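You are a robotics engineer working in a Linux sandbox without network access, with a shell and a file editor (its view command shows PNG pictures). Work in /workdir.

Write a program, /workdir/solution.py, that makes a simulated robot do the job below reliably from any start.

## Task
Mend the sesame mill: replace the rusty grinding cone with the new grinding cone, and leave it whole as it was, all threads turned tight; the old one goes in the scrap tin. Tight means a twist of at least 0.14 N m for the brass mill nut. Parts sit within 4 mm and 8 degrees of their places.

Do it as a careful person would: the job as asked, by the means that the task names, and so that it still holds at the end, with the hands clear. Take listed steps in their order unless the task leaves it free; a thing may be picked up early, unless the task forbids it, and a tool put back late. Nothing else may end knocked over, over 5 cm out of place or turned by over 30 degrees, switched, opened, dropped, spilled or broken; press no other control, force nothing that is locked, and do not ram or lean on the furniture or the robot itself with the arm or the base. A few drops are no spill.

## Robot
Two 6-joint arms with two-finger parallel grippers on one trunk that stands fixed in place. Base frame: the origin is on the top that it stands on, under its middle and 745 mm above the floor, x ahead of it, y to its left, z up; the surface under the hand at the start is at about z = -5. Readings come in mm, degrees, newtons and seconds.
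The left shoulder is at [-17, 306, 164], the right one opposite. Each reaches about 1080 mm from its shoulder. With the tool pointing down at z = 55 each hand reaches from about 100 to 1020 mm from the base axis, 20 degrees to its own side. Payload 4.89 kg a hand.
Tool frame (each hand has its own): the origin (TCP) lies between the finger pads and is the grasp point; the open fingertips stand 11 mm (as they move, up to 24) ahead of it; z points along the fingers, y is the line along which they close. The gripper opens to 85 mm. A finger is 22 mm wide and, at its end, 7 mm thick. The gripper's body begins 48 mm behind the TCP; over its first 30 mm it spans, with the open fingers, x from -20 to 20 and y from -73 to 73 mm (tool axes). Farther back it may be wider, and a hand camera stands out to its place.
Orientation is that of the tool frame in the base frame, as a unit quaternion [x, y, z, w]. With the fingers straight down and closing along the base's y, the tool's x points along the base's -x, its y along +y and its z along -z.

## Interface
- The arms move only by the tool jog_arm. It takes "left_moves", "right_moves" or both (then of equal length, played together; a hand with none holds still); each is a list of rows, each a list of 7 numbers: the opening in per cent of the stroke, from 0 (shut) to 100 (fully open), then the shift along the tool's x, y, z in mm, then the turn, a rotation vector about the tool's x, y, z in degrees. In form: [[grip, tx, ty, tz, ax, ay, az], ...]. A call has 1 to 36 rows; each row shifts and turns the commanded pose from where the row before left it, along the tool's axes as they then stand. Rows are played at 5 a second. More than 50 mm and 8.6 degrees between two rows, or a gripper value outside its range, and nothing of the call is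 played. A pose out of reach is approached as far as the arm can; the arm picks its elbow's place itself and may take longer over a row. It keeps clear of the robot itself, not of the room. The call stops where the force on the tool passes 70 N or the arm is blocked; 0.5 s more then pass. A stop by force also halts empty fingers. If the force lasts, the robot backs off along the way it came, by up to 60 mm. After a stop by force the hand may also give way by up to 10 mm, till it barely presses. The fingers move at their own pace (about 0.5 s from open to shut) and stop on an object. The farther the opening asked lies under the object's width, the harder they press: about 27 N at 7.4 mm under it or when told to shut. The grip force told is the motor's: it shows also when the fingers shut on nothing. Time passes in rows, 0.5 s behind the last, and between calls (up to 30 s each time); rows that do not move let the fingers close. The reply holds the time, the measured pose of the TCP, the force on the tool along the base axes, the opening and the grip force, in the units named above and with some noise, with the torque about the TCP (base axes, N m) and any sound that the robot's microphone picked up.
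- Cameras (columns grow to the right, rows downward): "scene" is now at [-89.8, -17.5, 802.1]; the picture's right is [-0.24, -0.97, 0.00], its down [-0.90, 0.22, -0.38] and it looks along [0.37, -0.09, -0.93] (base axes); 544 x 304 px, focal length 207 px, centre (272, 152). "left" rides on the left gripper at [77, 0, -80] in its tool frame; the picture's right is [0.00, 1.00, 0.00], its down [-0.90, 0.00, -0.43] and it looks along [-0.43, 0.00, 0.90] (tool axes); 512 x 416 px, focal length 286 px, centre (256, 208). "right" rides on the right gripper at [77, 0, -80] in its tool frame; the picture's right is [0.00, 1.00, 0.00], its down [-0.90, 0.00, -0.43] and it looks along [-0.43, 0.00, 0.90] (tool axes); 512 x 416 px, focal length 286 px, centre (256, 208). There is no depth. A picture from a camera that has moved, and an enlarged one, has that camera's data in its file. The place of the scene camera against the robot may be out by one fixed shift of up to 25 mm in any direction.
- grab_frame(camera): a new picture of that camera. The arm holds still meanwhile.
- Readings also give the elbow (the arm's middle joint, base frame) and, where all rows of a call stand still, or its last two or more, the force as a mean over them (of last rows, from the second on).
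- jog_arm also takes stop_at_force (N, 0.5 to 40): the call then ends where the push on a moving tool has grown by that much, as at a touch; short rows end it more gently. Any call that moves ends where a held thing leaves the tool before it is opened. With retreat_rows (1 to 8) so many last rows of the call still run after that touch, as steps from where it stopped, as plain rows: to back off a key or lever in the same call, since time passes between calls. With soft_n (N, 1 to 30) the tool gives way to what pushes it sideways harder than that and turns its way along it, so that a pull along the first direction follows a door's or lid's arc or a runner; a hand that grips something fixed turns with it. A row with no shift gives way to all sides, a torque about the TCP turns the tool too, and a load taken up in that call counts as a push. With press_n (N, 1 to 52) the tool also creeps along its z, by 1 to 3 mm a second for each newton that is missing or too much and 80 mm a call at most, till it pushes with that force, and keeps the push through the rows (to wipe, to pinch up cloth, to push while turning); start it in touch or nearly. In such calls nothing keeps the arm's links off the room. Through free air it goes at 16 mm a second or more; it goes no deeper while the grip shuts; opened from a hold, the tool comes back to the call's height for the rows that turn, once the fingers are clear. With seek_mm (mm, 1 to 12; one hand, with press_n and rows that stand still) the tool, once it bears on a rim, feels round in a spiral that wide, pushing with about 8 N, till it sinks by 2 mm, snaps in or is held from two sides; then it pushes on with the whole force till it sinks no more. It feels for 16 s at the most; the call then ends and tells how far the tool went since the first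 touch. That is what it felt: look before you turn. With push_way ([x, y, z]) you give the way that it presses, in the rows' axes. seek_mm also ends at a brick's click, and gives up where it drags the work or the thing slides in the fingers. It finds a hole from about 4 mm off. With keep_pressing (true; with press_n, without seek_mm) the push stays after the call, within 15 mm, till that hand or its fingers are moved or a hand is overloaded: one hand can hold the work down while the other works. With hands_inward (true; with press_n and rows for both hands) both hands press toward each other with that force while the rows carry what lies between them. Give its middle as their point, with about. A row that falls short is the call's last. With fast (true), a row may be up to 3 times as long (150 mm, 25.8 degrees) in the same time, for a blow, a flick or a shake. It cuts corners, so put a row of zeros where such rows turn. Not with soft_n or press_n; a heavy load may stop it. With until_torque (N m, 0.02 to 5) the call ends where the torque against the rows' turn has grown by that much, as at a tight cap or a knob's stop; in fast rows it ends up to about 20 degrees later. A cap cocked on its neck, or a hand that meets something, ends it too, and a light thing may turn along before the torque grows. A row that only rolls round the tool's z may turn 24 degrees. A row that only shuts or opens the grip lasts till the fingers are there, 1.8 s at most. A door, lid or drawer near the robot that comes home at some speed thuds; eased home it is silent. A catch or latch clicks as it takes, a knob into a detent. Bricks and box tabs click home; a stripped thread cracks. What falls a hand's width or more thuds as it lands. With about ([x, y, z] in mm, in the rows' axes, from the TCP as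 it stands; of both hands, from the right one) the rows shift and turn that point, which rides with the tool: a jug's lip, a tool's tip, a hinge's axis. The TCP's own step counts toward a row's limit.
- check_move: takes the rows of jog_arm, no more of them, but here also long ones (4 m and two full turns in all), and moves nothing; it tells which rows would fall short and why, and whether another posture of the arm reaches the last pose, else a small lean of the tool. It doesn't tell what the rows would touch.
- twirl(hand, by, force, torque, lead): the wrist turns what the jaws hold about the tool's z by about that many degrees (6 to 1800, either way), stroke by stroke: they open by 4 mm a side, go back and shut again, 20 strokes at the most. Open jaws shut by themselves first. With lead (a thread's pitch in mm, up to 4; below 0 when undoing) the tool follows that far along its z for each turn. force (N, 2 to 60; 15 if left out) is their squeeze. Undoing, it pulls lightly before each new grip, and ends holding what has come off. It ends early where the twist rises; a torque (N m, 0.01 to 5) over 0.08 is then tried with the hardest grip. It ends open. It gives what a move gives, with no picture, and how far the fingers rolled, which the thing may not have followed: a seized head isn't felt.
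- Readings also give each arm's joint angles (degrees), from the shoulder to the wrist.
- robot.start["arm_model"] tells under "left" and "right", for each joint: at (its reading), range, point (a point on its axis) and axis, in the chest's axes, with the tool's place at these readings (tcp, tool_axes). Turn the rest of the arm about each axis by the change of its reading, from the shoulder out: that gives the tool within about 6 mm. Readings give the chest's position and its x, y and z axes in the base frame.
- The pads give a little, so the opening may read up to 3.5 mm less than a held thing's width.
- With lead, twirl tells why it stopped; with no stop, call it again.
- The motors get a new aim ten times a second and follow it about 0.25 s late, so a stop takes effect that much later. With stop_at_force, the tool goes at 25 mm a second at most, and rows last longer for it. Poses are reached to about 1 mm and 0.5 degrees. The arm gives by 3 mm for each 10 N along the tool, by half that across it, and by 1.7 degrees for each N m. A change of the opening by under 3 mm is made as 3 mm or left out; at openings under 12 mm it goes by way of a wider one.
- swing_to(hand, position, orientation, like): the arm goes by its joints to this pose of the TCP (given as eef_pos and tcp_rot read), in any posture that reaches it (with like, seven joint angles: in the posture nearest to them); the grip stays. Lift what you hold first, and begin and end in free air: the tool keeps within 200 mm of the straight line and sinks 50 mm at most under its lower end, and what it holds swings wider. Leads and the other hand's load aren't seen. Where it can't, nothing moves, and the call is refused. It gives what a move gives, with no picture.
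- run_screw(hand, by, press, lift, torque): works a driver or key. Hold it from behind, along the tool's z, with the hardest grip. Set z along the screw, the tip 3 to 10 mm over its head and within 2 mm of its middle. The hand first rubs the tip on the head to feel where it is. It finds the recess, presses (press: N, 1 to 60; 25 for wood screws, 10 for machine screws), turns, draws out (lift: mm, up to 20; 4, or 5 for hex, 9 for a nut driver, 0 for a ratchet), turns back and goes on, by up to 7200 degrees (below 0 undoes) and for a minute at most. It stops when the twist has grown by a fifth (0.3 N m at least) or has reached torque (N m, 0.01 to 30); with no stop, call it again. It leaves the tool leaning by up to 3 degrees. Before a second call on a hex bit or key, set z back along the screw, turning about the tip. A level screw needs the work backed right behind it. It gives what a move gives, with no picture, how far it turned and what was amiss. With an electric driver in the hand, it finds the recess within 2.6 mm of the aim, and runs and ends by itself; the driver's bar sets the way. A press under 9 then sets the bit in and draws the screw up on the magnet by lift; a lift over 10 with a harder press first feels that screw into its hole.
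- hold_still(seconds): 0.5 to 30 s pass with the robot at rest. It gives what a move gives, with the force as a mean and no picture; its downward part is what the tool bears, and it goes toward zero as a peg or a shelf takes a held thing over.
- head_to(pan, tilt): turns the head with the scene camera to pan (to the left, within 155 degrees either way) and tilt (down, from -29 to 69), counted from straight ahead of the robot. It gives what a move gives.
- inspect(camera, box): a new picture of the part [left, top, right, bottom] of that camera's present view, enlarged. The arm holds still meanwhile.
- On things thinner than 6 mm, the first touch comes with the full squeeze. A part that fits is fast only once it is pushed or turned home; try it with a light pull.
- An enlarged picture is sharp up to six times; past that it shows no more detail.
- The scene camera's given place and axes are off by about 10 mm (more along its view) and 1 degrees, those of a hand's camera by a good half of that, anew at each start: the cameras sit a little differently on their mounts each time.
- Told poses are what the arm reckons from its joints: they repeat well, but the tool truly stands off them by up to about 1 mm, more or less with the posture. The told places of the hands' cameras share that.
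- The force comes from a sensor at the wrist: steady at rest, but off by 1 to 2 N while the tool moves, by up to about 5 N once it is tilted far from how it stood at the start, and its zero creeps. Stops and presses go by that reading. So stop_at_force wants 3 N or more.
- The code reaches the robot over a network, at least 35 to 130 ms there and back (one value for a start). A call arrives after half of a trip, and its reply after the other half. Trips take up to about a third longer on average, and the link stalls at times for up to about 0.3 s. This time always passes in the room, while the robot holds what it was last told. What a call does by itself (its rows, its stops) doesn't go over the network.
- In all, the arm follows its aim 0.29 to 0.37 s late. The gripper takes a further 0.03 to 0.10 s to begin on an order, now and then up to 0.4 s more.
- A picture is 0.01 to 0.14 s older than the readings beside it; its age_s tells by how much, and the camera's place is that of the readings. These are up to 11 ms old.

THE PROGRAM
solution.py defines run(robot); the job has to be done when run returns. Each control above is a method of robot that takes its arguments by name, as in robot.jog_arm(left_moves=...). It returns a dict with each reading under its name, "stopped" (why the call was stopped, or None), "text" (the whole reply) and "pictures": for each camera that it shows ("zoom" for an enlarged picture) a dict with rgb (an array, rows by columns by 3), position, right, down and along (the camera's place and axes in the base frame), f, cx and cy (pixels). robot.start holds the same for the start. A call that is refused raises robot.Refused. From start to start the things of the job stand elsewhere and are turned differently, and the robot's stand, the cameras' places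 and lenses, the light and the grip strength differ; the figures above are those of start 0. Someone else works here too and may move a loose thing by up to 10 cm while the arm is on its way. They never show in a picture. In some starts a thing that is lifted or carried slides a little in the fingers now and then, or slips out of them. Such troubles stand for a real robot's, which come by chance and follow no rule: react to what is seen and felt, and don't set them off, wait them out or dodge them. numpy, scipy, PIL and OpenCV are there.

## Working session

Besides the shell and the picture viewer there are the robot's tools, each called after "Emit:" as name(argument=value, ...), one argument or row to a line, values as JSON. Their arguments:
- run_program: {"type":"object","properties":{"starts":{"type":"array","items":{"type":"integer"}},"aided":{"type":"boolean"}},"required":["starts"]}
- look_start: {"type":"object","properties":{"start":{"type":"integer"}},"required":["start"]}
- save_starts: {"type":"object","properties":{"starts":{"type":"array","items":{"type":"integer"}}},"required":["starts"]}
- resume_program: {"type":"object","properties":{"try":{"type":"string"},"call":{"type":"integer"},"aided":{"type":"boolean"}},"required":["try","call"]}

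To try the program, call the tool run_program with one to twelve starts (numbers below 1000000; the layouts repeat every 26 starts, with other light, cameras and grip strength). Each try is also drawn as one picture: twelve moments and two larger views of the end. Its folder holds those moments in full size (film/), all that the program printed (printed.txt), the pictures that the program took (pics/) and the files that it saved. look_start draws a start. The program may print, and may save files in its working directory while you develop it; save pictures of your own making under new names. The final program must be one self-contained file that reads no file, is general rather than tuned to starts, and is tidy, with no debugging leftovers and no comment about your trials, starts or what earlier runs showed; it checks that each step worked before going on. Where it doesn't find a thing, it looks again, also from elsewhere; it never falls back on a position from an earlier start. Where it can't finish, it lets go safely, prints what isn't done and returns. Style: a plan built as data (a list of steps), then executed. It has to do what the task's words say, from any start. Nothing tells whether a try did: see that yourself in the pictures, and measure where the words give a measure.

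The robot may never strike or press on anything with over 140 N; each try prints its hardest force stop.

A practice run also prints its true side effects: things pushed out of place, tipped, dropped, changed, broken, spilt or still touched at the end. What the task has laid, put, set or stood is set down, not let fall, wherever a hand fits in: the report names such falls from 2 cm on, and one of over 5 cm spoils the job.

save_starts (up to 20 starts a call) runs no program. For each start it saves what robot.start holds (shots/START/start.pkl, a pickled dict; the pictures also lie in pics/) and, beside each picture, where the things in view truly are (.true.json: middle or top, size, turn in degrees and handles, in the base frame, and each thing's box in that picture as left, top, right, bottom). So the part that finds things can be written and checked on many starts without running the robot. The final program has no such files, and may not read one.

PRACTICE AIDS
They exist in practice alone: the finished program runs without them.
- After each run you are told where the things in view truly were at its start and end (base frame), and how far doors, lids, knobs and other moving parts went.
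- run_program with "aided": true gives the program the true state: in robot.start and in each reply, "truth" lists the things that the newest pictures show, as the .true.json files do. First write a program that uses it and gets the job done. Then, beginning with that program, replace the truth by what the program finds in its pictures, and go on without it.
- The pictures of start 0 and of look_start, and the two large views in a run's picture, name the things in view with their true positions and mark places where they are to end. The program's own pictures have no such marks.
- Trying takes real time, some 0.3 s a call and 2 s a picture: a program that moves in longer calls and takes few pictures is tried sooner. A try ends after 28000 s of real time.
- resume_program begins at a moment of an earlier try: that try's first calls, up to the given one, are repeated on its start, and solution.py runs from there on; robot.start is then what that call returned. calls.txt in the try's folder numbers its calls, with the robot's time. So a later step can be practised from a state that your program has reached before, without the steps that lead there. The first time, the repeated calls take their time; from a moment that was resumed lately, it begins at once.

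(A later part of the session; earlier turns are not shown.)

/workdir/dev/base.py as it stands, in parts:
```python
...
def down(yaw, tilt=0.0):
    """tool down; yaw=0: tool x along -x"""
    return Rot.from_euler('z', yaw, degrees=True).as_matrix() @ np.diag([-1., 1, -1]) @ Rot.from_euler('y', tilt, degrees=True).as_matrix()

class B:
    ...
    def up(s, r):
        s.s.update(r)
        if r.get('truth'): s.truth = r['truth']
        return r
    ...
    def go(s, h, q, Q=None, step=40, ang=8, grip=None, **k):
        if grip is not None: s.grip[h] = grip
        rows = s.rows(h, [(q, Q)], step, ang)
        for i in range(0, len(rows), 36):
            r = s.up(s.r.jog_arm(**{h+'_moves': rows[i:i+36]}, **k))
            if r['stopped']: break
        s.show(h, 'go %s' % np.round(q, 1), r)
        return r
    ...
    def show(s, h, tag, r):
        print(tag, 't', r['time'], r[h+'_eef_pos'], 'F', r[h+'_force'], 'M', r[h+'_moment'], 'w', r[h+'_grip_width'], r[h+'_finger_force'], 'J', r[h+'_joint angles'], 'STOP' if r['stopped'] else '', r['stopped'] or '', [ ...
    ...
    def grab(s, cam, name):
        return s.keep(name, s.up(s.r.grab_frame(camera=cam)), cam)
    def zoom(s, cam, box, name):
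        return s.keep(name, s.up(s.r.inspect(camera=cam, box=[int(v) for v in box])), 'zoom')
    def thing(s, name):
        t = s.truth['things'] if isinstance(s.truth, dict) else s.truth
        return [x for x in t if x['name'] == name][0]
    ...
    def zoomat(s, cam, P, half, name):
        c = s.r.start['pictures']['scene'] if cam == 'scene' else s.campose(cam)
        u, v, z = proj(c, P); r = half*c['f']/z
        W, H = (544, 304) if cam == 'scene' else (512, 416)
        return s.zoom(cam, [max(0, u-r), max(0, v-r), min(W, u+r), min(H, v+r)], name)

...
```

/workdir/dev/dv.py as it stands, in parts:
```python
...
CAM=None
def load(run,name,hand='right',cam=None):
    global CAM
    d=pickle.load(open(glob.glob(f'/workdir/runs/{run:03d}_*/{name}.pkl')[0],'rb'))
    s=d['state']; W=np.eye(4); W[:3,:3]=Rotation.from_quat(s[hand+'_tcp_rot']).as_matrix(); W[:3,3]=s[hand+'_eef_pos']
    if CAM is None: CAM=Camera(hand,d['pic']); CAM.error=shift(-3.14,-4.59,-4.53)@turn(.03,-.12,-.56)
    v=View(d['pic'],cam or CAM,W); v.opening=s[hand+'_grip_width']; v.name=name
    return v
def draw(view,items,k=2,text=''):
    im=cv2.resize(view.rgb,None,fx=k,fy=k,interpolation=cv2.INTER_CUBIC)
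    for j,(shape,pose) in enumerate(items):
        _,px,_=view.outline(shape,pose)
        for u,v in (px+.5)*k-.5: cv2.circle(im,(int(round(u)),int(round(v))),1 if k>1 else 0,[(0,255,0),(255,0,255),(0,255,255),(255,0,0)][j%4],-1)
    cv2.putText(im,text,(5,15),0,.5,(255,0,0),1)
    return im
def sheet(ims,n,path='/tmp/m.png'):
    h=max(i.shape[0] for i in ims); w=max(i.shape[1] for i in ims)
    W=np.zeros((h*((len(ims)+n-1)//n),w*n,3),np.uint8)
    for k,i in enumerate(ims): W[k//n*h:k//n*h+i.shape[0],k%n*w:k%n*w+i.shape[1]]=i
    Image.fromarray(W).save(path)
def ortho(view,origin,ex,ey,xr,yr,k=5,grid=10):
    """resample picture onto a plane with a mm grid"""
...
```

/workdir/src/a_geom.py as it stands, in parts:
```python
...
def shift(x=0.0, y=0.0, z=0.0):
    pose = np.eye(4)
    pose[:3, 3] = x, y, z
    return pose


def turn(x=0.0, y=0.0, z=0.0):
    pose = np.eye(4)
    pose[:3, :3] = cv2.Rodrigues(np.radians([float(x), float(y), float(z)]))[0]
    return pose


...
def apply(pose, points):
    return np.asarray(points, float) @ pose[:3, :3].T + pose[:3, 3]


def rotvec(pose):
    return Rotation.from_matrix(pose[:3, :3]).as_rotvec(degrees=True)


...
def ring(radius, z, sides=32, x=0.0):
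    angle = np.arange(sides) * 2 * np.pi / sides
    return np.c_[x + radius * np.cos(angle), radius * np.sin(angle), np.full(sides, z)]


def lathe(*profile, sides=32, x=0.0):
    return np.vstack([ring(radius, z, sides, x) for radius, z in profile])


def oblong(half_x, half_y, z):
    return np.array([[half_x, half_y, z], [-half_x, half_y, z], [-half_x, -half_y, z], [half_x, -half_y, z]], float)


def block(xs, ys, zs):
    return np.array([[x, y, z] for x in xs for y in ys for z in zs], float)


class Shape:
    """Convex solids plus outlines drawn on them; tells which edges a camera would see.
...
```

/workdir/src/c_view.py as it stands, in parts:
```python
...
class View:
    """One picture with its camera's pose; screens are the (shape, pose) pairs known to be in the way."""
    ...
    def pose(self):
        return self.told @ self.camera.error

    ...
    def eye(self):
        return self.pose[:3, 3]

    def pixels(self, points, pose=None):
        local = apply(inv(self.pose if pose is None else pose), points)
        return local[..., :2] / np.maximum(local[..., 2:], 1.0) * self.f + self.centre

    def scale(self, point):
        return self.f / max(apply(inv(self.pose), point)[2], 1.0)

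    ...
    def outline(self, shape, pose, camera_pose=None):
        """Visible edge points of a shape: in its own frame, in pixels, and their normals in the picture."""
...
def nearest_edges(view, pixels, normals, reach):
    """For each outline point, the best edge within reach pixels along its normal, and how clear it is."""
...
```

View /tmp/m.png

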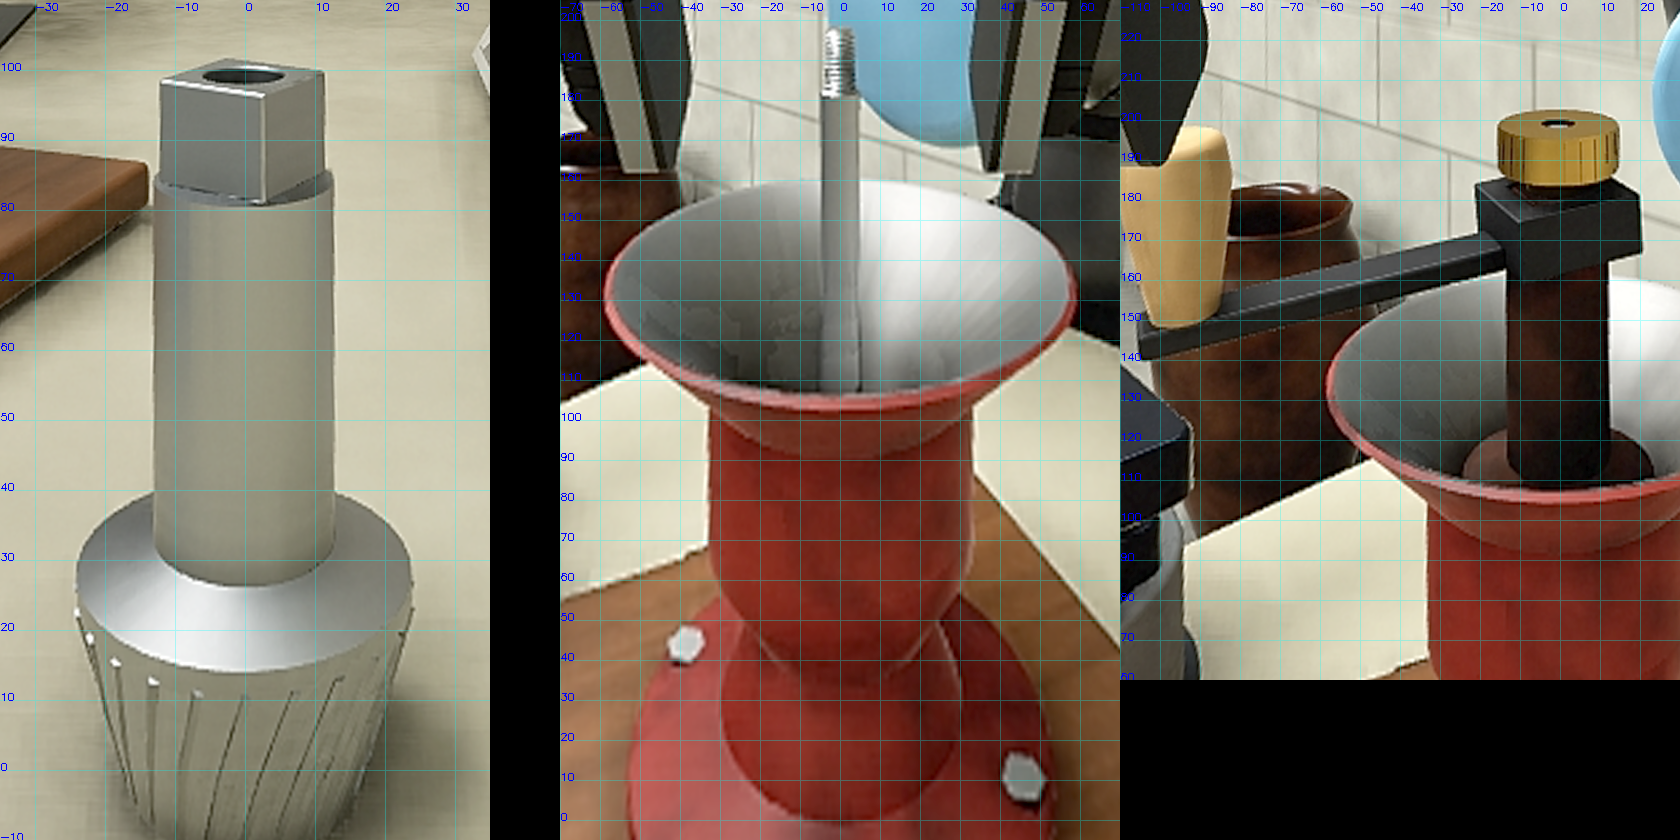

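```bash
cd /workdir && cat >> dev/dv.py <<'E'
from scipy.spatial import cKDTree
def fitdims(build, d0, reaches=(3,2,1.5,1,.6,.4,.3), fixed=()):
    """build(dict)-> list of (view, campose, shape, pose)"""
    keys=[k for k in d0 if k not in fixed]; d=dict(d0)
    for reach in reaches:
        L=build(d); M=[]
        for v,cp,sh,po in L:
            pts,px,nr=v.outline(sh,po,cp); w=max(reach*v.scale(apply(po,sh.middle)),1.5)
            M.append((pts,nr/(.3*w),*nearest_edges(v,px,nr,w)))
        def miss(L):
            o=[]
            for (v,cp,sh,po),(pts,nr,tg,_) in zip(L,M):
                if not hasattr(sh,'tree'): sh.tree=cKDTree(sh.points)
                dd,ii=sh.tree.query(pts); q=np.where((dd<.03)[:,None],sh.points[ii],pts) if len(pts) else pts
                o.append(((v.pixels(apply(po,q),cp)-tg)*nr).sum(1))
            return np.concatenate(o)
        m=miss(L); cl=np.concatenate([x[3] for x in M])
        J=np.array([(miss(build({**d,k:d[k]+.003}))-m)/.003 for k in keys]).T
        st=np.zeros(len(keys)); off=np.array([d[k]-d0[k] for k in keys])
        for _ in range(6):
            W=J.T*cl/(1+(m+J@st)**2)**1.5
            H=W@J+np.eye(len(keys))*.3
            st=-np.linalg.solve(H,W@m+off*.3)
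        for k,s in zip(keys,st): d[k]+=s
    sd=np.sqrt(np.diag(np.linalg.inv(H)))
    print(', '.join(f'{k}={d[k]:.2f}({s:.2f})' for k,s in zip(keys,sd)))
    return d
def P6(d,n): return shift(d[n+'x'],d[n+'y'],d[n+'z'])@turn(z=d.get(n+'c',0))@turn(d.get(n+'a',0),d.get(n+'b',0),0)
E
cat > /tmp/t.py <<'E'
import sys; sys.path.insert(0,'/workdir/dev')
from dv import *
import dv
load(6,'pre'); dv.CAM.error=shift(0,.43*2.2,-.9*2.2)@dv.CAM.error
def fing(v):
    w=v.opening; tip=11+np.sqrt(57.5**2-(w/2-5.5)**2)-44
    v.screens=[(Shape(screens=[block((-12,12),(s*w/2,s*(w/2+8)),(tip-40,tip)) for s in (1,-1)]+[block((-18,18),(s*w/2,s*75),(-70,tip-30)) for s in (1,-1)]+[block((-12,12),(s*w/2,s*(w/2+20)),(tip-40,tip-4)) for s in (1,-1)]),v.tool)]
    return v
V=[fing(load(8,n)) for n in 'rod0 rod1 rod2 rodS rod0z rod1z rod2z rodSz'.split()]
def mill(d):
    return Shape([block((-d['bx'],d['bx']),(-d['by'],d['by']),(0,d['bh'])), lathe((d['fr'],d['bh']),(d['fr'],d['fh']),sides=48),lathe((d['br'],70),(d['br'],105),sides=48),
      lathe((d['br'],d['hz0']),(d['hr'],d['hz1']),(d['hr2'],d['hz']),sides=48),lathe((d['rr'],135),(d['rr'],d['rz'])),lathe((d['tr'],d['rz']),(d['tr'],d['cz']),(d['pr'],198.6))])
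def build(d):
    s=mill(d); return [(v,v.pose@P6(d,'c_'),s,P6(d,'m_')) for v in V]
d=fitdims(build,dict(bx=85,by=75,bh=14,fr=52,fh=20,br=33,hz0=108,hr=57.5,hz1=131,hr2=56.5,hz=132.5,rr=5,rz=182,tr=4,cz=197,pr=2.8,m_x=159.5,m_y=80.3,m_z=-3.3,m_c=-110,c_x=0,c_y=0,c_z=0,c_a=0,c_b=0,c_c=0),fixed=('m_z',))
ims=[]
dv.CAM.error=dv.CAM.error@P6(d,'c_'); print(dv.CAM.error[:3,3],rotvec(dv.CAM.error))
ims+=[draw(V[i],[(mill(d),P6(d,'m_'))],1) for i in (0,3,7)]
V=[fing(load(5,n)) for n in 'cone1z cone2z'.split()]+[fing(load(9,n)) for n in 'new0z new1z new0 new1'.split()]
def cone(d):
    return Shape([lathe((d['r0'],0),(d['r1'],d['z1']),(d['r2'],d['z2'])),lathe((d['r2'],d['z2']),(d['r2'],d['z3'])),block((-d['s'],d['s']),(-d['s'],d['s']),(d['z3'],100))],[(ring(d['h'],100),(0,0,1))])
def build(d):
    s=cone(d); return [(v,v.pose,s,P6(d,'m_')) for v in V]
d=fitdims(build,dict(r0=17,r1=24,z1=28,r2=12.7,z2=33,z3=84,s=9,h=5.8,m_x=292,m_y=-113,m_z=-3.3,m_c=59))
ims+=[draw(V[i],[(cone(d),P6(d,'m_'))],1) for i in (1,2)]
V=[fing(load(6,n)) for n in 'nutA0z nutA1z nutA2z nutA3z prez'.split()]+[fing(load(5,'mill2z'))]
def nut(d):
    return Shape([lathe((d['r'],d['z0']),(d['r'],16),sides=48)],[(ring(d['h'],16),(0,0,1))])
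def build(d):
    s=nut(d); return [(v,v.pose,s,P6(d,'m_')) for v in V]
d=fitdims(build,dict(r=15,z0=4,h=4.2,m_x=159.5,m_y=80.3,m_z=181))
ims+=[draw(V[i],[(nut(d),P6(d,'m_'))],1) for i in (4,)]
V=[fing(load(8,n)) for n in 'crT0 crT1 crT0z crT1z'.split()]; V2=[fing(load(5,'mill2z')),fing(load(5,'mill1z'))]+[fing(load(6,f'nutA{i}')) for i in range(4)]
def crank(d):
    return Shape([block((-d['s'],d['s']),(-d['s'],d['s']),(0,d['h'])),block((d['s'],d['l']),(-d['w'],d['w']),(d['a0'],d['a1'])),lathe((d['k0'],d['a1']),(d['k1'],d['kz']),(d['k2'],d['kz2']),(d['k3'],44),x=d['kx'])],[(oblong(d['q'],d['q'],d['h']),(0,0,1))])
def build(d):
    s=crank(d); return [(v,v.pose,s,P6(d,'m_')) for v in V]+[(v,v.pose,s,P6(d,'n_')) for v in V2]
d=fitdims(build,dict(s=16,h=14,l=97,w=7,a0=0,a1=6,k0=8,k1=12,kz=30,k2=11.5,kz2=40,k3=8,kx=88,q=9.8,m_x=297.5,m_y=-219,m_z=-3.3,m_c=-88,n_x=159.5,n_y=80.3,n_z=165,n_c=-110,n_b=4,n_a=0),fixed=('kz','kz2'))
ims+=[draw(V[i],[(crank(d),P6(d,'m_'))],1) for i in (1,2)]+[draw(V2[0],[(crank(d),P6(d,'n_'))],1)]
sheet(ims,3)
E
time python3 /tmp/t.py
```

```text
bx=84.71(0.04), by=74.55(0.04), bh=17.24(0.07), fr=51.88(0.04), fh=17.88(0.11), br=32.33(0.08), hz0=108.20(0.24), hr=56.96(0.06), hz1=131.21(0.14), hr2=57.16(0.02), hz=139.84(0.02), rr=5.03(0.01), rz=182.54(0.03), tr=4.04(0.01), cz=196.52(0.06), pr=2.99(0.01), m_x=159.58(0.01), m_y=80.26(0.01), m_c=-110.31(0.02), c_x=0.29(0.04), c_y=-1.31(0.04), c_z=-1.45(0.07), c_a=-0.36(0.01), c_b=-0.13(0.01), c_c=0.03(0.02)
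[-2.85593245 -4.95658958 -7.95597331] [-0.32808747 -0.2500169  -0.53493081]
r0=15.22(0.04), r1=24.11(0.01), z1=29.90(0.03), r2=12.95(0.01), z2=33.89(0.05), z3=85.12(0.03), s=8.73(0.01), h=5.91(0.01), m_x=292.10(0.01), m_y=-112.87(0.01), m_z=-3.44(0.02), m_c=58.82(0.08)
r=15.08(0.01), z0=5.01(0.04), h=4.36(0.01), m_x=159.52(0.01), m_y=80.33(0.01), m_z=180.51(0.02)
s=15.88(0.01), h=14.61(0.05), l=98.00(0.07), w=6.65(0.01), a0=0.81(0.06), a1=5.81(0.05), k0=6.90(0.05), k1=11.32(0.04), k2=11.69(0.03), k3=10.39(0.03), kx=87.96(0.03), q=9.32(0.01), m_x=297.17(0.01), m_y=-219.27(0.01), m_z=-3.45(0.05), m_c=-87.60(0.02), n_x=159.46(0.03), n_y=80.32(0.02), n_z=165.50(0.06), n_c=-110.34(0.02), n_b=4.53(0.04), n_a=0.15(0.06)
real	0m21.172s
user	0m22.483s
sys	0m0.240s
```

View /tmp/m.png

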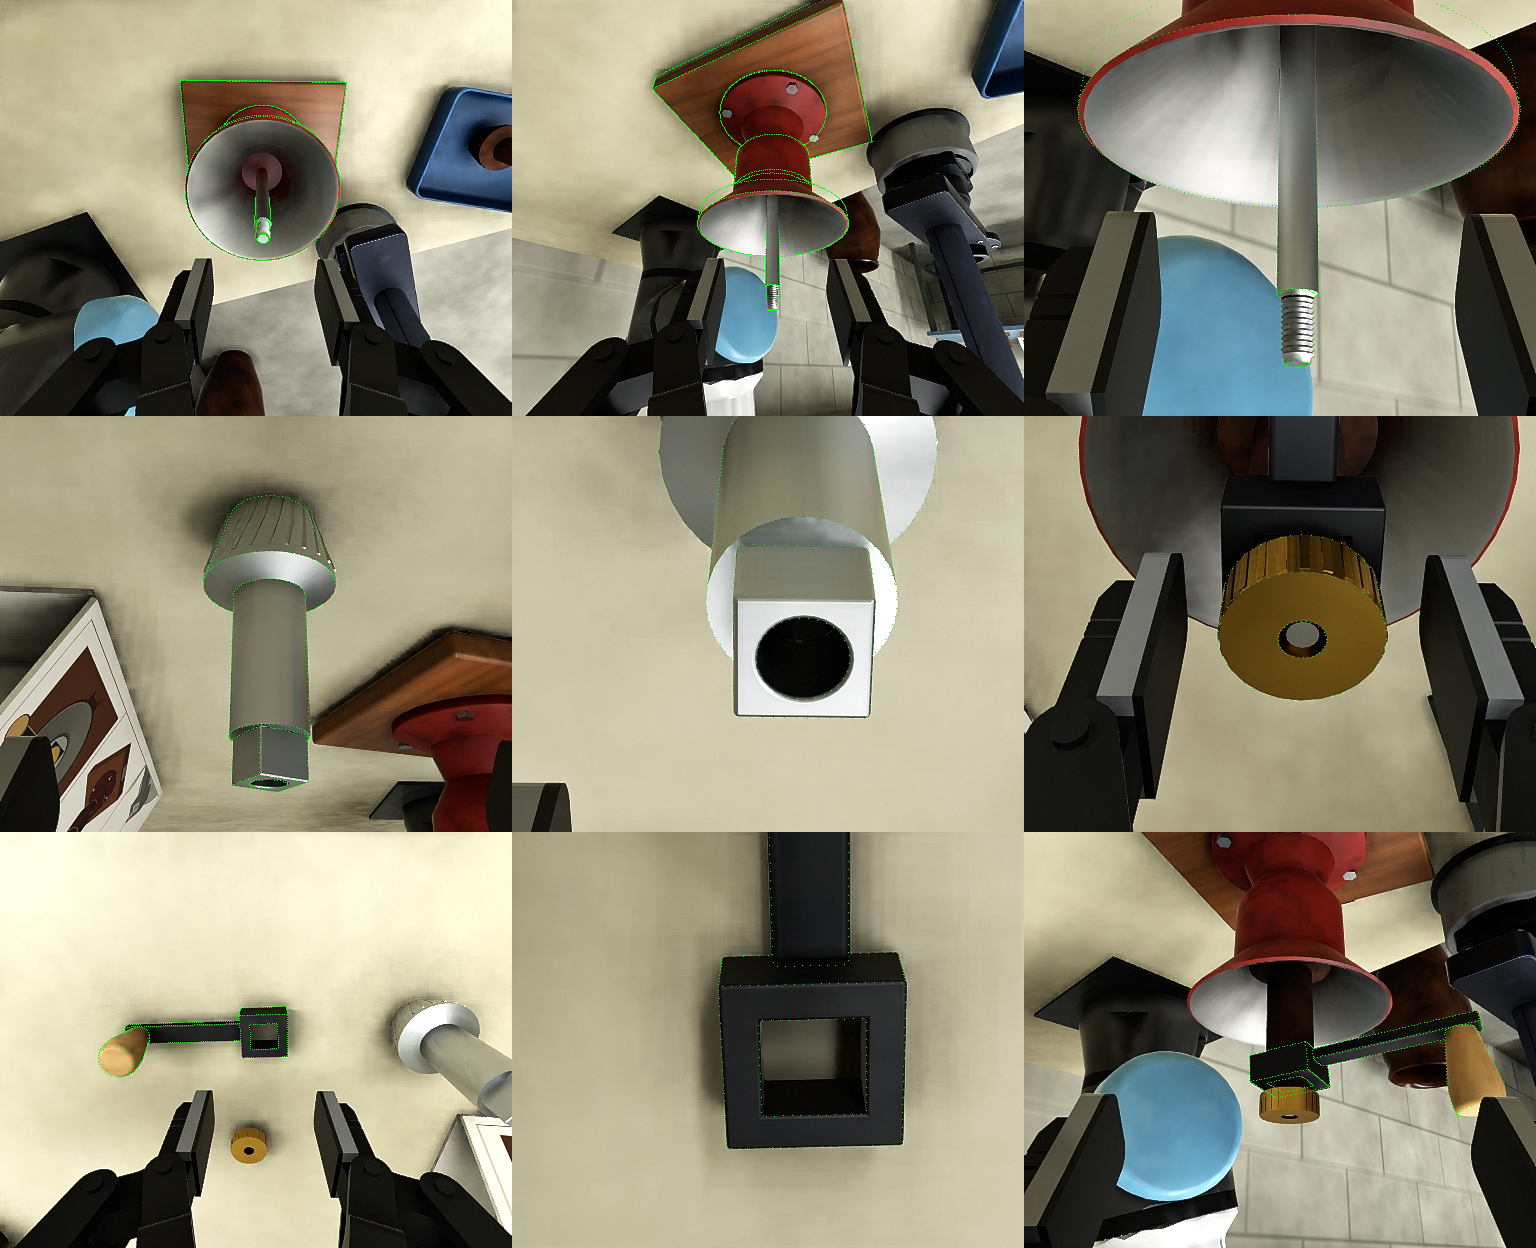

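```bash
cd /workdir && cat >> dev/dv.py <<'E'
def fing(v):
    w=v.opening; tip=11+np.sqrt(57.5**2-(w/2-5.5)**2)-44
    v.screens=[(Shape(screens=[block((-12,12),(s*w/2,s*(w/2+8)),(tip-40,tip)) for s in (1,-1)]+[block((-18,18),(s*w/2,s*75),(-70,tip-30)) for s in (1,-1)]+[block((-12,12),(s*w/2,s*(w/2+20)),(tip-40,tip-4)) for s in (1,-1)]),v.tool)]
    return v
E
cat > /tmp/t.py <<'E'
import sys; sys.path.insert(0,'/workdir/dev')
from dv import *
import dv
load(6,'pre'); dv.CAM.error=shift(-2.86,-4.96,-7.96)@turn(-.33,-.25,-.53)
V=[fing(load(8,n)) for n in 'rod0 rod1 rod2 rodS rod0z rod1z rod2z rodSz co1'.split()]+[fing(load(6,n)) for n in 'nutB0 nutB1 nutA3 pre'.split()]+[fing(load(5,'mill2'))]
def mill(d):
    return Shape([block((-d['bx'],d['bx']),(-d['by'],d['by']),(0,d['bh'])), lathe((d['fr'],d['bh']),(d['fr'],d['fh']),sides=48),lathe((d['br'],d['bz']),(d['br'],d['hz0']),sides=48),
      lathe((d['br'],d['hz0']),(d['hr'],d['hz1']),(d['hr2'],d['hz']),sides=48),lathe((d['rr'],135),(d['rr'],d['rz'])),lathe((d['tr'],d['rz']),(d['tr'],d['cz']),(d['pr'],d['tz']))])
for fs in (1,0):
  def build(d):
    s=mill(d); return [(v,v.pose@P6(d,'c_')@np.diag([1,1,1+d['f']/100,1]),s,P6(d,'m_')) for v in V]
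  d=fitdims(build,dict(f=0,bz=76,bx=85,by=75,bh=17.5,fr=52,fh=22,br=33,hz0=112,hr=58,hz1=138.5,hr2=57,hz=140,rr=5,rz=182.5,tr=4,cz=196.5,pr=3,tz=198.6,m_x=159.5,m_y=80.3,m_z=-3.4,m_c=-110.3,c_x=0,c_y=0,c_z=0,c_a=0,c_b=0,c_c=0),fixed=('m_z',)+(() if fs else ('f',)),reaches=(1.5,1,.6,.4,.3))
ims=[]
dv.CAM.error=dv.CAM.error@P6(d,'c_'); print(dv.CAM.error[:3,3],rotvec(dv.CAM.error))
ims+=[draw(V[i],[(mill(d),P6(d,'m_'))],1) for i in (3,)]
V=[load(8,'rodSz'),load(6,'prez'),load(6,'heldz'),load(8,'co1z'),load(5,'cone1'),load(6,'nutB0'),load(8,'crT0'),load(8,'nutT0')]
def fingers(d,w):
    tip=d['t']+np.sqrt(57.5**2-(w/2-d['y0'])**2)-57.5
    return Shape([block((-d['x'],d['x']),(s*(w/2+d['i']),s*(w/2+d['o'])),(tip-d['l'],tip)) for s in (1,-1)],screens=[block((-8,8),(s*(w/2+d['o']),s*(w/2+18)),(tip-40,tip-2)) for s in (1,-1)])
def build(d):
    return [(v,v.pose,fingers(d,v.opening),v.tool@shift(d['dx'],d['dy'],0)) for v in V]
d=fitdims(build,dict(t=24,y0=5.5,x=11,i=0,o=7,l=37.5,dx=0,dy=0),reaches=(2,1.5,1,.6,.4,.3))
ims+=[draw(v,[(fingers(d,v.opening),v.tool@shift(d['dx'],d['dy'],0))],1) for v in (V[0],V[1],V[4])]
V=[fing(load(8,'tin')),fing(load(8,'rod0')),fing(load(6,'nutB0')),fing(load(6,'nutB1'))]
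def rrect(a,b,r,z):
    t=np.radians(np.arange(0,91,22.5)); return np.vstack([np.c_[sx*(a-r)+r*np.cos(t+k*np.pi/2),sy*(b-r)+r*np.sin(t+k*np.pi/2),np.full(5,z)] for k,(sx,sy) in enumerate([(1,1),(-1,1),(-1,-1),(1,-1)])])
def tin(d): return Shape([np.vstack([rrect(d['a0'],d['b0'],d['r'],0),rrect(d['a'],d['b'],d['r'],d['h'])])],spacing=3)
def build(d):
    s=tin(d); return [(v,v.pose,s,P6(d,'m_')) for v in V]
d=fitdims(build,dict(a=75,b=60,a0=75,b0=60,r=10,h=30,m_x=73,m_y=-162,m_z=-3.4,m_c=-119),fixed=('m_z',))
ims+=[draw(V[0],[(tin(d),P6(d,'m_'))],1), load(8,'nutT0z').rgb]
sheet(ims,3)
E
time python3 /tmp/t.py
```

```text
f=1.02(0.06), bz=75.50(0.15), bx=84.43(0.07), by=74.29(0.07), bh=17.36(0.06), fr=51.60(0.05), fh=24.54(0.08), br=32.43(0.06), hz0=113.26(0.08), hr=57.40(0.19), hz1=140.24(0.23), hr2=57.03(0.05), hz=139.68(0.06), rr=5.02(0.01), rz=182.36(0.10), tr=4.04(0.01), cz=196.38(0.12), pr=3.00(0.01), tz=198.45(0.11), m_x=159.56(0.01), m_y=80.30(0.01), m_c=-110.30(0.02), c_x=0.08(0.03), c_y=0.11(0.04), c_z=-1.56(0.21), c_a=0.07(0.01), c_b=-0.02(0.01), c_c=0.02(0.01)
bz=75.54(0.15), bx=85.14(0.06), by=74.96(0.05), bh=17.18(0.06), fr=52.08(0.04), fh=24.31(0.07), br=32.72(0.06), hz0=113.60(0.07), hr=57.76(0.19), hz1=140.60(0.23), hr2=57.47(0.04), hz=140.20(0.05), rr=5.06(0.01), rz=182.93(0.09), tr=4.05(0.01), cz=196.97(0.11), pr=2.86(0.01), tz=199.33(0.10), m_x=159.59(0.01), m_y=80.32(0.01), m_c=-110.32(0.02), c_x=0.14(0.03), c_y=-0.05(0.04), c_z=-1.33(0.19), c_a=-0.05(0.01), c_b=-0.04(0.01), c_c=0.05(0.01)
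[-2.71812348 -5.02360945 -9.28991019] [-0.37529647 -0.29056252 -0.48235578]
t=21.52(0.10), y0=5.76(0.06), x=10.74(0.02), i=-0.35(0.01), o=6.16(0.02), l=36.56(0.07), dx=2.43(0.05), dy=-0.23(0.01)
a=73.95(0.05), b=59.54(0.06), a0=76.66(0.12), b0=58.00(0.10), r=10.03(0.32), h=30.05(0.12), m_x=73.94(0.06), m_y=-161.58(0.06), m_c=-118.82(0.05)
real	0m24.972s
user	0m26.912s
sys	0m0.200s
```

View /tmp/m.png

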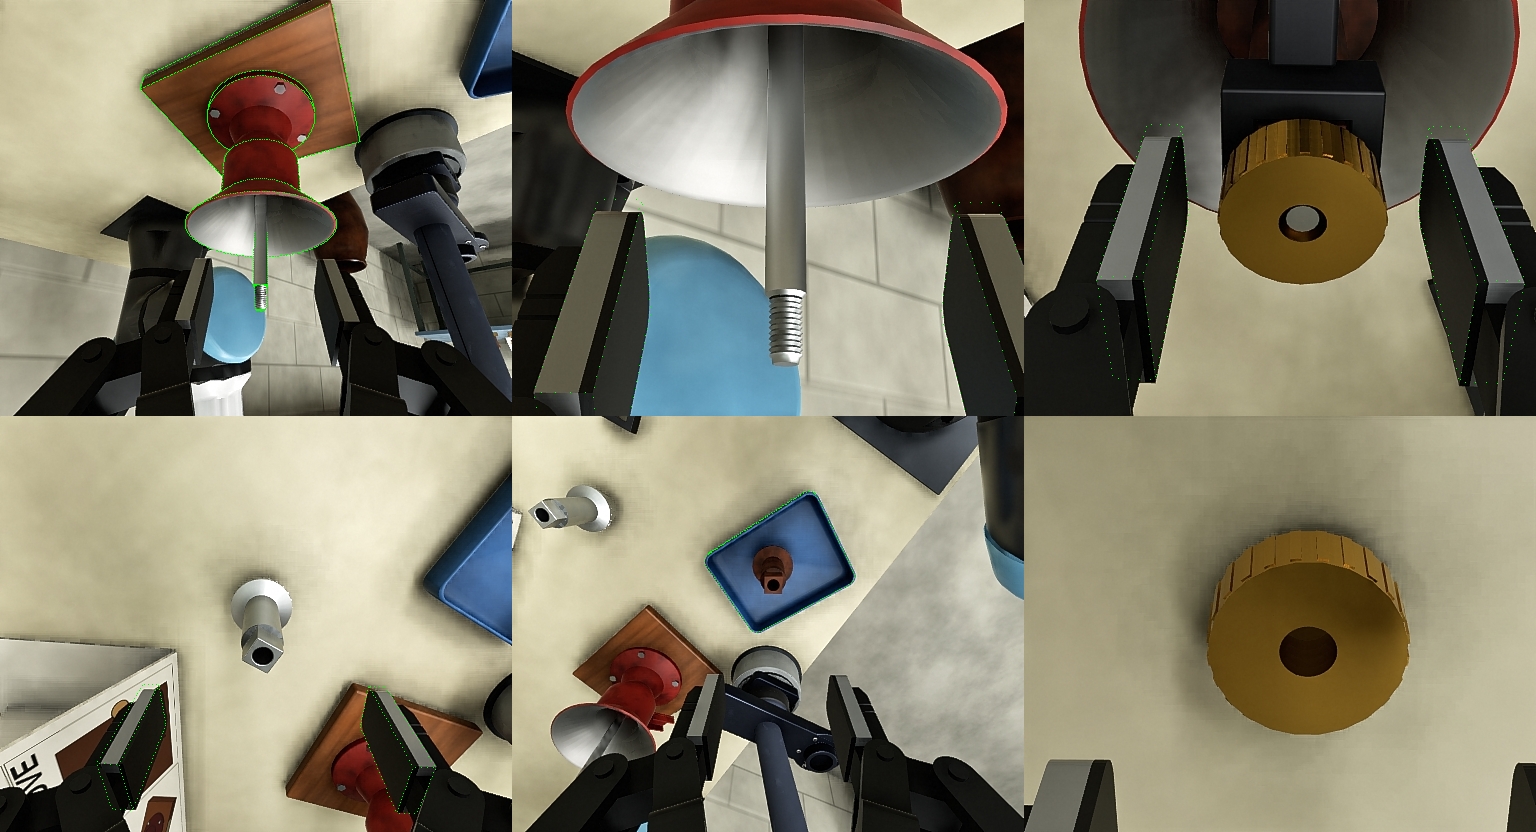

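```bash
cd /workdir && cat > /tmp/t.py <<'E'
import sys; sys.path.insert(0,'/workdir/dev')
from dv import *
import dv
load(6,'pre'); dv.CAM.error=shift(-2.72,-5.02,-9.0)@turn(-.375,-.29,-.48)
V=[load(8,'rodSz'),load(6,'prez'),load(6,'heldz'),load(8,'co1z'),load(5,'cone1'),load(6,'nutB0'),load(8,'crT0'),load(8,'nutT0'),load(5,'mill1z'),load(5,'mill2z')]
ims=[]
for v in (V[0],V[1],V[8]):
    w=v.opening
    ims.append(ortho(v,apply(v.tool,[0,-w/2,0]),v.tool[:3,0],v.tool[:3,2],(-20,25),(-35,30),9,5))
def fingers(d,w):
    tip=d['t']+np.sqrt(57.5**2-(w/2-d['y0'])**2)-57.5
    prof=[(d['x'],-d['l']),(d['x'],-d['c']),(d['x2'],-d['c2']),(2,0)]
    return Shape([np.array([(sx*x,s*(w/2+y),tip+z) for x,z in prof for sx in (1,-1) for y in (d['i'],d['o'])]) for s in (1,-1)],screens=[block((-7,7),(s*(w/2+d['o']),s*(w/2+18)),(tip-60,tip-2)) for s in (1,-1)]+[block((-14,14),(s*(w/2+3),s*(w/2+18)),(tip-60,tip-39)) for s in (1,-1)])
def build(d):
    return [(v,v.pose,fingers(d,v.opening),v.tool@shift(d['dx'],d['dy'],0)) for v in V]
d=fitdims(build,dict(t=23,y0=5.5,x=11,i=0,o=7,l=37.5,dx=0,dy=0,c=2.5,x2=7,c2=.8),reaches=(2,1.5,1,.6,.4,.3),fixed=('x2',))
ims+=[draw(v,[(fingers(d,v.opening),v.tool@shift(d['dx'],d['dy'],0))],1) for v in (V[0],V[1],V[8])]
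sheet(ims,3)
E
time python3 /tmp/t.py
```

```text
t=22.47(0.10), y0=5.76(0.06), x=10.80(0.02), i=-0.32(0.01), o=6.18(0.02), l=37.18(0.08), dx=2.17(0.05), dy=-0.22(0.01), c=3.54(0.09), c2=-0.06(0.12)
real	0m3.839s
user	0m3.982s
sys	0m0.060s
```

View /tmp/m.png

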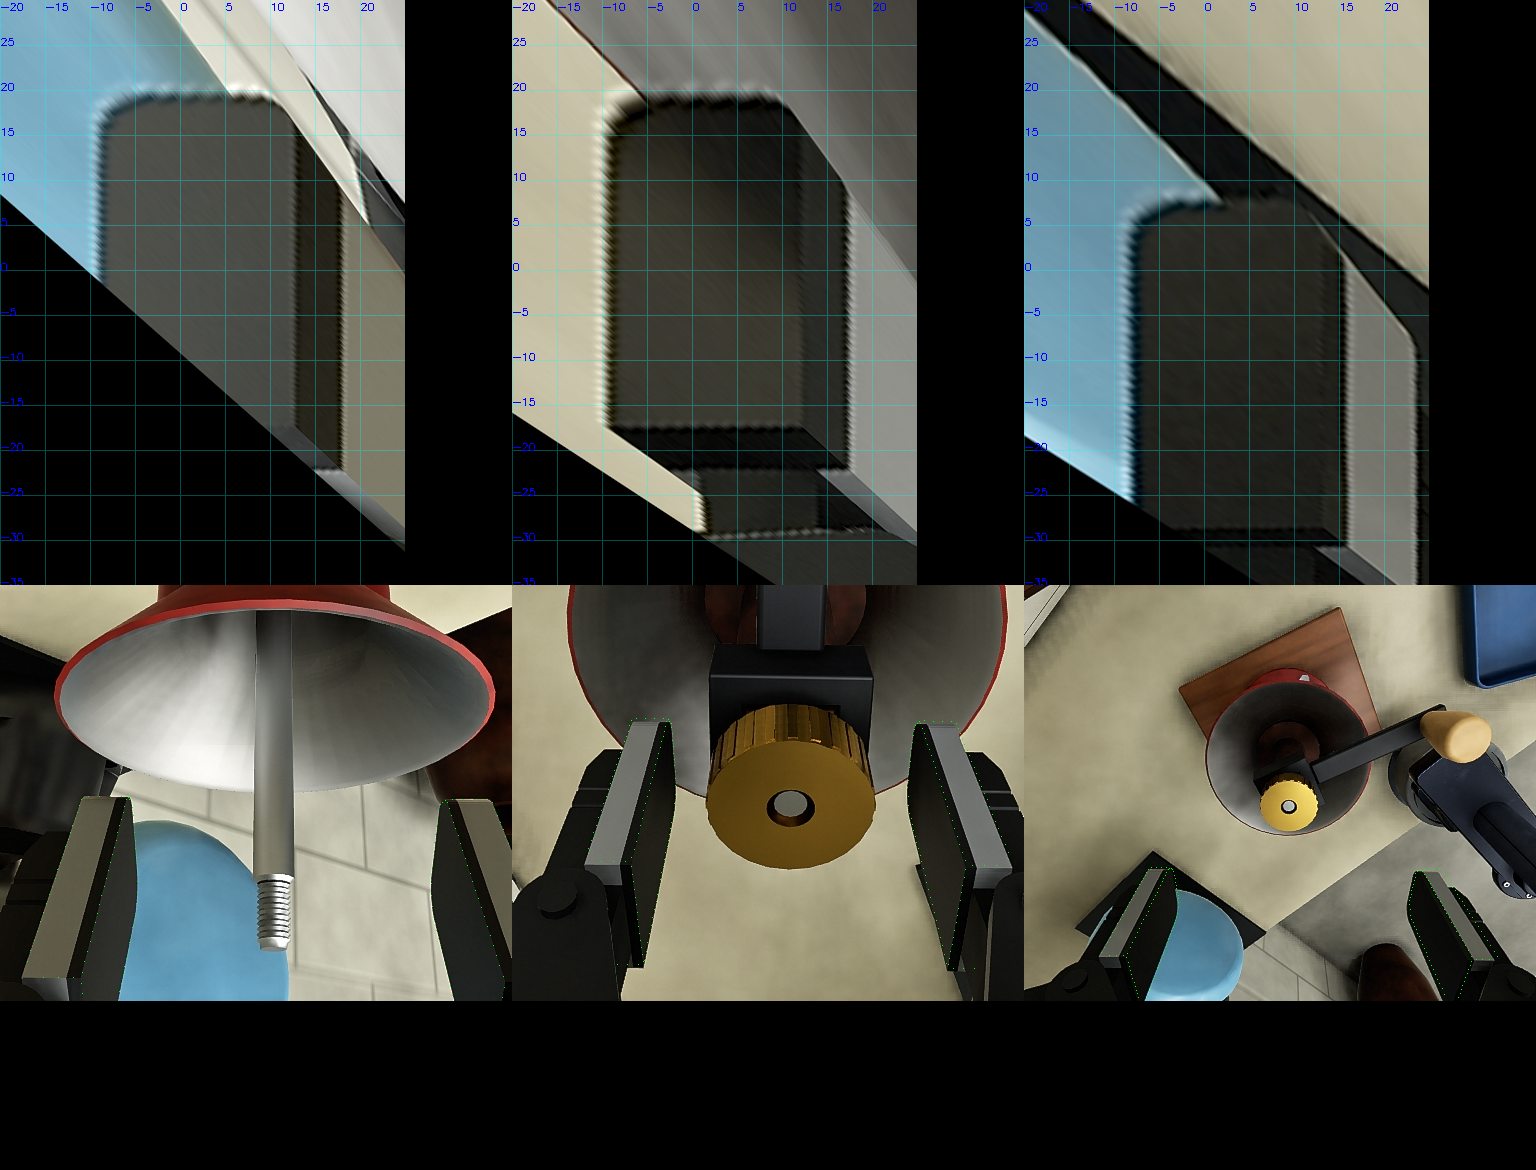

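```bash
cd /workdir && cat > /tmp/t.py <<'E'
import sys; sys.path.insert(0,'/workdir/dev')
from dv import *
import dv, copy
def pixels(self, points, pose=None):
    pose=self.pose if pose is None else pose
    k=pose[3,0]; pose=pose.copy(); pose[3,0]=0
    local = apply(inv(pose), points); q=local[..., :2] / np.maximum(local[..., 2:], 1.0)
    return q*(1+k*np.minimum((q**2).sum(-1,keepdims=True),2)) * self.f + self.centre
View.pixels=pixels
load(6,'pre'); dv.CAM.error=shift(-2.72,-5.02,-9.0)@turn(-.375,-.29,-.48)
F=[load(8,'rodSz'),load(6,'prez'),load(5,'cone1'),load(6,'nutB0'),load(8,'crT0'),load(8,'nutT0'),load(5,'mill1z'),load(5,'mill2z')]
V=[fing(load(8,n)) for n in 'rod0 rod1 rod2 rodS rod0z rod1z rod2z rodSz co1 tin'.split()]+[fing(load(6,n)) for n in 'nutB0 nutB1 nutA3 pre'.split()]+[fing(load(5,'mill2')),fing(load(5,'cone1'))]
def mill(d):
    return Shape([block((-d['bx'],d['bx']),(-d['by'],d['by']),(0,d['bh'])), lathe((d['fr'],d['bh']),(d['fr'],d['fh']),sides=48),lathe((d['br'],d['bz']),(d['br'],d['hz0']),sides=48),
      lathe((d['br'],d['hz0']),(d['hr2'],d['hz']),sides=48),lathe((d['rr'],135),(d['rr'],d['rz'])),lathe((d['tr'],d['rz']),(d['tr'],d['cz']),(d['pr'],d['tz']))])
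def fingers(d,w):
    tip=d['t']+np.sqrt(57.5**2-(w/2-d['y0'])**2)-57.5
    prof=[(d['x'],-d['l']),(d['x'],-5),(d['x']-.7,-2.5),(d['x']-2.5,-.7),(d['x']-5,0)]
    return Shape([np.array([(sx*x,s*(w/2*(1+d['ws']/100)+y),tip+z) for x,z in prof for sx in (1,-1) for y in (d['i'],d['o'])]) for s in (1,-1)],screens=[block((-7,7),(s*(w/2+d['o']),s*(w/2+18)),(tip-60,tip-2)) for s in (1,-1)]+[block((-14,14),(s*(w/2+3),s*(w/2+18)),(tip-60,tip-39)) for s in (1,-1)])
for fixed in (('k','dx','dy'),('dx','dy'),('ws',)):
  def build(d):
    def cp(v):
        T=v.pose@P6(d,'c_')@np.diag([1,1,1+d['f']/100,1]); T[3,0]=d['k']/100; return T
    s=mill(d); return [(v,cp(v),s,P6(d,'m_')) for v in V]+[(v,cp(v),fingers(d,v.opening),v.tool@shift(d['dx'],d['dy'],0)) for v in F]
  d=fitdims(build,dict(f=1,k=0,ws=0,t=23.5,y0=5.5,x=11,i=0,o=6.5,l=37.5,dx=0,dy=0,bz=76,bx=85,by=75,bh=17.5,fr=52,fh=24,br=33,hz0=113,hr2=57.3,hz=140,rr=5,rz=182.5,tr=4,cz=196.5,pr=3,tz=198.6,m_x=159.5,m_y=80.3,m_z=-3.4,m_c=-110.3,c_x=0,c_y=0,c_z=0,c_a=0,c_b=0,c_c=0),fixed=fixed+('m_z',),reaches=(2,1.5,1,1,.6,.6,.4,.3))
E
time python3 /tmp/t.py
```

```text
f=0.38(0.04), ws=1.27(0.09), t=25.83(0.08), y0=4.85(0.07), x=11.06(0.02), i=-0.03(0.02), o=6.63(0.03), l=37.92(0.05), bz=74.50(0.13), bx=84.73(0.02), by=74.54(0.02), bh=17.28(0.04), fr=51.70(0.02), fh=24.40(0.06), br=32.57(0.05), hz0=113.46(0.07), hr2=57.19(0.01), hz=139.82(0.03), rr=5.05(0.01), rz=182.41(0.05), tr=4.02(0.01), cz=195.99(0.10), pr=2.83(0.01), tz=198.76(0.05), m_x=159.59(0.01), m_y=80.36(0.01), m_c=-110.52(0.01), c_x=0.47(0.01), c_y=-0.15(0.04), c_z=0.10(0.14), c_a=0.02(0.01), c_b=-0.12(0.00), c_c=0.17(0.01)
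f=0.58(0.05), k=-0.85(0.08), ws=1.20(0.09), t=25.90(0.09), y0=4.72(0.08), x=11.03(0.02), i=-0.06(0.02), o=6.58(0.03), l=38.03(0.05), bz=74.60(0.13), bx=84.73(0.02), by=74.52(0.02), bh=17.27(0.04), fr=51.67(0.02), fh=24.44(0.06), br=32.45(0.05), hz0=113.49(0.07), hr2=57.08(0.02), hz=139.83(0.03), rr=5.04(0.01), rz=182.53(0.05), tr=4.01(0.01), cz=195.98(0.12), pr=2.91(0.01), tz=198.67(0.05), m_x=159.58(0.01), m_y=80.34(0.01), m_c=-110.49(0.01), c_x=0.42(0.02), c_y=0.02(0.04), c_z=0.22(0.14), c_a=0.05(0.01), c_b=-0.10(0.00), c_c=0.14(0.01)
f=0.56(0.05), k=-0.85(0.08), t=24.57(0.14), y0=4.96(0.08), x=10.91(0.02), i=-0.07(0.02), o=6.48(0.03), l=37.59(0.05), dx=1.04(0.07), dy=-0.05(0.01), bz=74.60(0.13), bx=84.73(0.02), by=74.51(0.02), bh=17.28(0.04), fr=51.67(0.02), fh=24.45(0.06), br=32.45(0.05), hz0=113.48(0.07), hr2=57.07(0.02), hz=139.82(0.03), rr=5.04(0.01), rz=182.50(0.05), tr=4.03(0.01), cz=195.95(0.11), pr=2.90(0.01), tz=198.66(0.05), m_x=159.58(0.01), m_y=80.34(0.01), m_c=-110.49(0.01), c_x=0.39(0.02), c_y=-0.00(0.04), c_z=0.29(0.14), c_a=0.05(0.01), c_b=-0.09(0.01), c_c=0.14(0.01)
real	1m39.862s
user	1m42.416s
sys	0m0.316s
```

```bash
cd /workdir && grep -n " 41[3-7]" runs/009*/calls.txt; cat > dev/e5.py <<'E'
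def tr(b, *names):
    for n in names:
        try: t = b.thing(n); print('   ', n, t['centre'], t['yaw'], t['tilt'], t['foot_top_z'])
        except Exception: print('   no', n)
def jog(b, h, rows, tag, **k):
    r = b.up(b.r.jog_arm(**{h+'_moves': rows}, **k)); b.show(h, tag, r); return r
def run(robot):
    b = B(robot); h = 'right'; b.grip[h] = 0
    n = np.array([159.0, 78.0]); z0 = -3.3; yaw = 70
    ax = lambda z: np.array([n[0], n[1], z0+z])
    def err(q, Q):
        p, R = b.pose(h); print('      err', (p-q).round(2), Rot.from_matrix(R@Q.T).as_rotvec(degrees=True).round(2))
    for z in (250, 250, 250, 250, 240, 240, 240, 236, 233, 230, 230):
        b.go(h, ax(z), down(yaw), step=5); err(ax(z), down(yaw))
    for k in range(2):
        jog(b, h, [[0]*7], 'zero'); err(ax(230), down(yaw))
    for k in range(2):
        b.grab(h, 'a'); err(ax(230), down(yaw))
    tr(b, 'brass mill nut')
    jog(b, h, [[0]*7]*12, 'press', press_n=5)
    b.grab(h, 'a'); tr(b, 'brass mill nut')
    jog(b, h, [[0]*7]*3, 'seek', press_n=6, seek_mm=3)
    b.grab(h, 'b'); tr(b, 'brass mill nut', 'sesame mill')
    b.zoomat(h, ax(205), 30, 'bz')
    print(' '*3000)
E
cat dev/base.py dev/e5.py > solution.py
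```

```text
152:152 413.8 s jog_arm
153:153 415.3 s jog_arm
154:154 415.4 s grab_frame
155:155 415.6 s inspect
156:156 417.0 s jog_arm
157:157 417.0 s grab_frame
```

Emit:
resume_program(
  try="runs/009_start2",
  call=152,
  aided=true,
)

```text
start 2: the program ran to its end; ended at 434 s after 20 calls; force stops 0; side effects: mill nut is still touched; picture: runs/010_start2/film.png
truly, at the start (base frame, mm): sesame mill middle [159.0, 80.0, 96.0], turned -110.0 degrees; new grinding cone middle [292.0, -113.0, 47.0], turned 59.0 degrees; mill crank middle [144.0, 39.0, 184.0], turned -110.0 degrees; brass mill nut middle [159.0, 80.0, 189.0], turned -110.0 degrees; rusty grinding cone middle [159.0, 80.0, 130.0], turned -110.0 degrees; scrap tin top [73.0, -162.0, 1.0], turned -119.0 degrees; sesame mill leaflet middle [480.0, 145.0, 129.0], turned -94.0 degrees; shed crock middle [554.0, -545.0, 73.0], turned -91.0 degrees
truly, at the end (base frame, mm): sesame mill middle [159.0, 80.0, 96.0], turned -111.0 degrees; new grinding cone middle [159.0, 79.0, 130.0], turned 70.0 degrees; mill crank middle [144.0, 39.0, 185.0], turned -110.0 degrees; brass mill nut middle [159.0, 80.0, 196.0], turned 47.0 degrees; rusty grinding cone middle [84.0, -161.0, 51.0], turned -60.0 degrees; scrap tin top [73.0, -162.0, 1.0], turned -119.0 degrees; scrap tin middle [73.0, -162.0, 12.0], turned -119.0 degrees; sesame mill leaflet middle [480.0, 145.0, 129.0], turned -94.0 degrees
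```

```bash
cd /workdir/runs/010* && sed 's/\["right joints allow[^"]*"//; s/ J \[[^]]*\]//' printed.txt | cut -c1-400 | grep -v "^go" ; cd /workdir; cat > dev/e6.py <<'E'
def run(robot):
    b = B(robot)
    b.up(robot.head_to(pan=0, tilt=69))
    b.grab('scene', 's')
    k = 0
    for u in (100, 250):
        for v in (50, 140):
            b.zoom('scene', [u, v, u+194, v+108], f't{k}'); k += 1
    print(' '*3000)
E
cat dev/base.py dev/e6.py > solution.py
```

```text
      err [0.6 0.2 0.1] [ 0.06  0.32 -0.2 ]
      err [-0.1  0.2  0. ] [-0.31 -0.36  0.3 ]
      err [-0.3  0.2 -0.2] [ 0.12  0.23 -0.2 ]
      err [-0.4  0.1  0.7] [ 0.13 -0.19  0.21]
      err [ 0.6 -0.5 -0.7] [ 0.13 -0.19  0.21]
      err [-0.6  0.2  0.3] [ 0.15  0.38 -0.27]
      err [ 0.7 -0.5  0. ] [-0.44 -0.17  0.05]
      err [-0.2  0.4 -0.2] [ 0.16 -0.03  0.05]
      err [-0.3  0.2  0.3] [ 0.16 -0.03  0.05]
      err [-0.2 -0.6  0.1] [ 0.16 -0.03  0.05]
      err [0.7 0.8 0. ] [-0.44 -0.17 -0.36]
zero t 424.9 [159.6, 78.7, 226.5] F [-0.1, 0.3, -0.2] M [-0.04, -0.01, 0.0] w 27.7 37.1   ] []
      err [ 0.6  0.7 -0.2] [-0.41 -0.01 -0.52]
zero t 425.8 [159.6, 78.7, 226.5] F [-0.1, 0.3, -0.2] M [-0.05, -0.02, 0.01] w 27.7 36.9   ] []
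      err [ 0.6  0.7 -0.2] [-0.41 -0.01 -0.52]
      err [ 0.6  0.7 -0.2] [-0.41 -0.01 -0.52]
      err [ 0.6  0.7 -0.2] [-0.41 -0.01 -0.52]
    brass mill nut [160.0, 78.0, 209.0] 48.0 1 [201.0, 218.0]
press t 429.2 [159.7, 78.5, 220.8] F [-0.8, -0.9, 5.6] M [-0.07, -0.02, 0.01] w 27.7 36.7   ] []
    brass mill nut [160.0, 78.0, 204.0] 48.0 1 [195.0, 212.0]
seek t 433.5 [159.5, 80.4, 213.6] F [-0.4, 1.0, 0.6] M [-0.04, -0.1, 0.01] w 27.7 36.7 STOP stopped in row 3 (right hand): it sank and bears again, or is held from two sides; the commanded pose is now the measured one , 'the right tool went since the first touch: [-0.1, 1.8, -7.4]', 'stopped in row 3 (right hand): it sank and bears again, or is held from two sides; the commanded pose is now the me
    brass mill nut [159.0, 80.0, 196.0] 47.0 0 [188.0, 204.0]
    sesame mill [159.0, 80.0, 96.0] -111.0 0 [-3.0, 195.0]
                                                                                                                                                                                                                                                                                                                                                                                                                
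```

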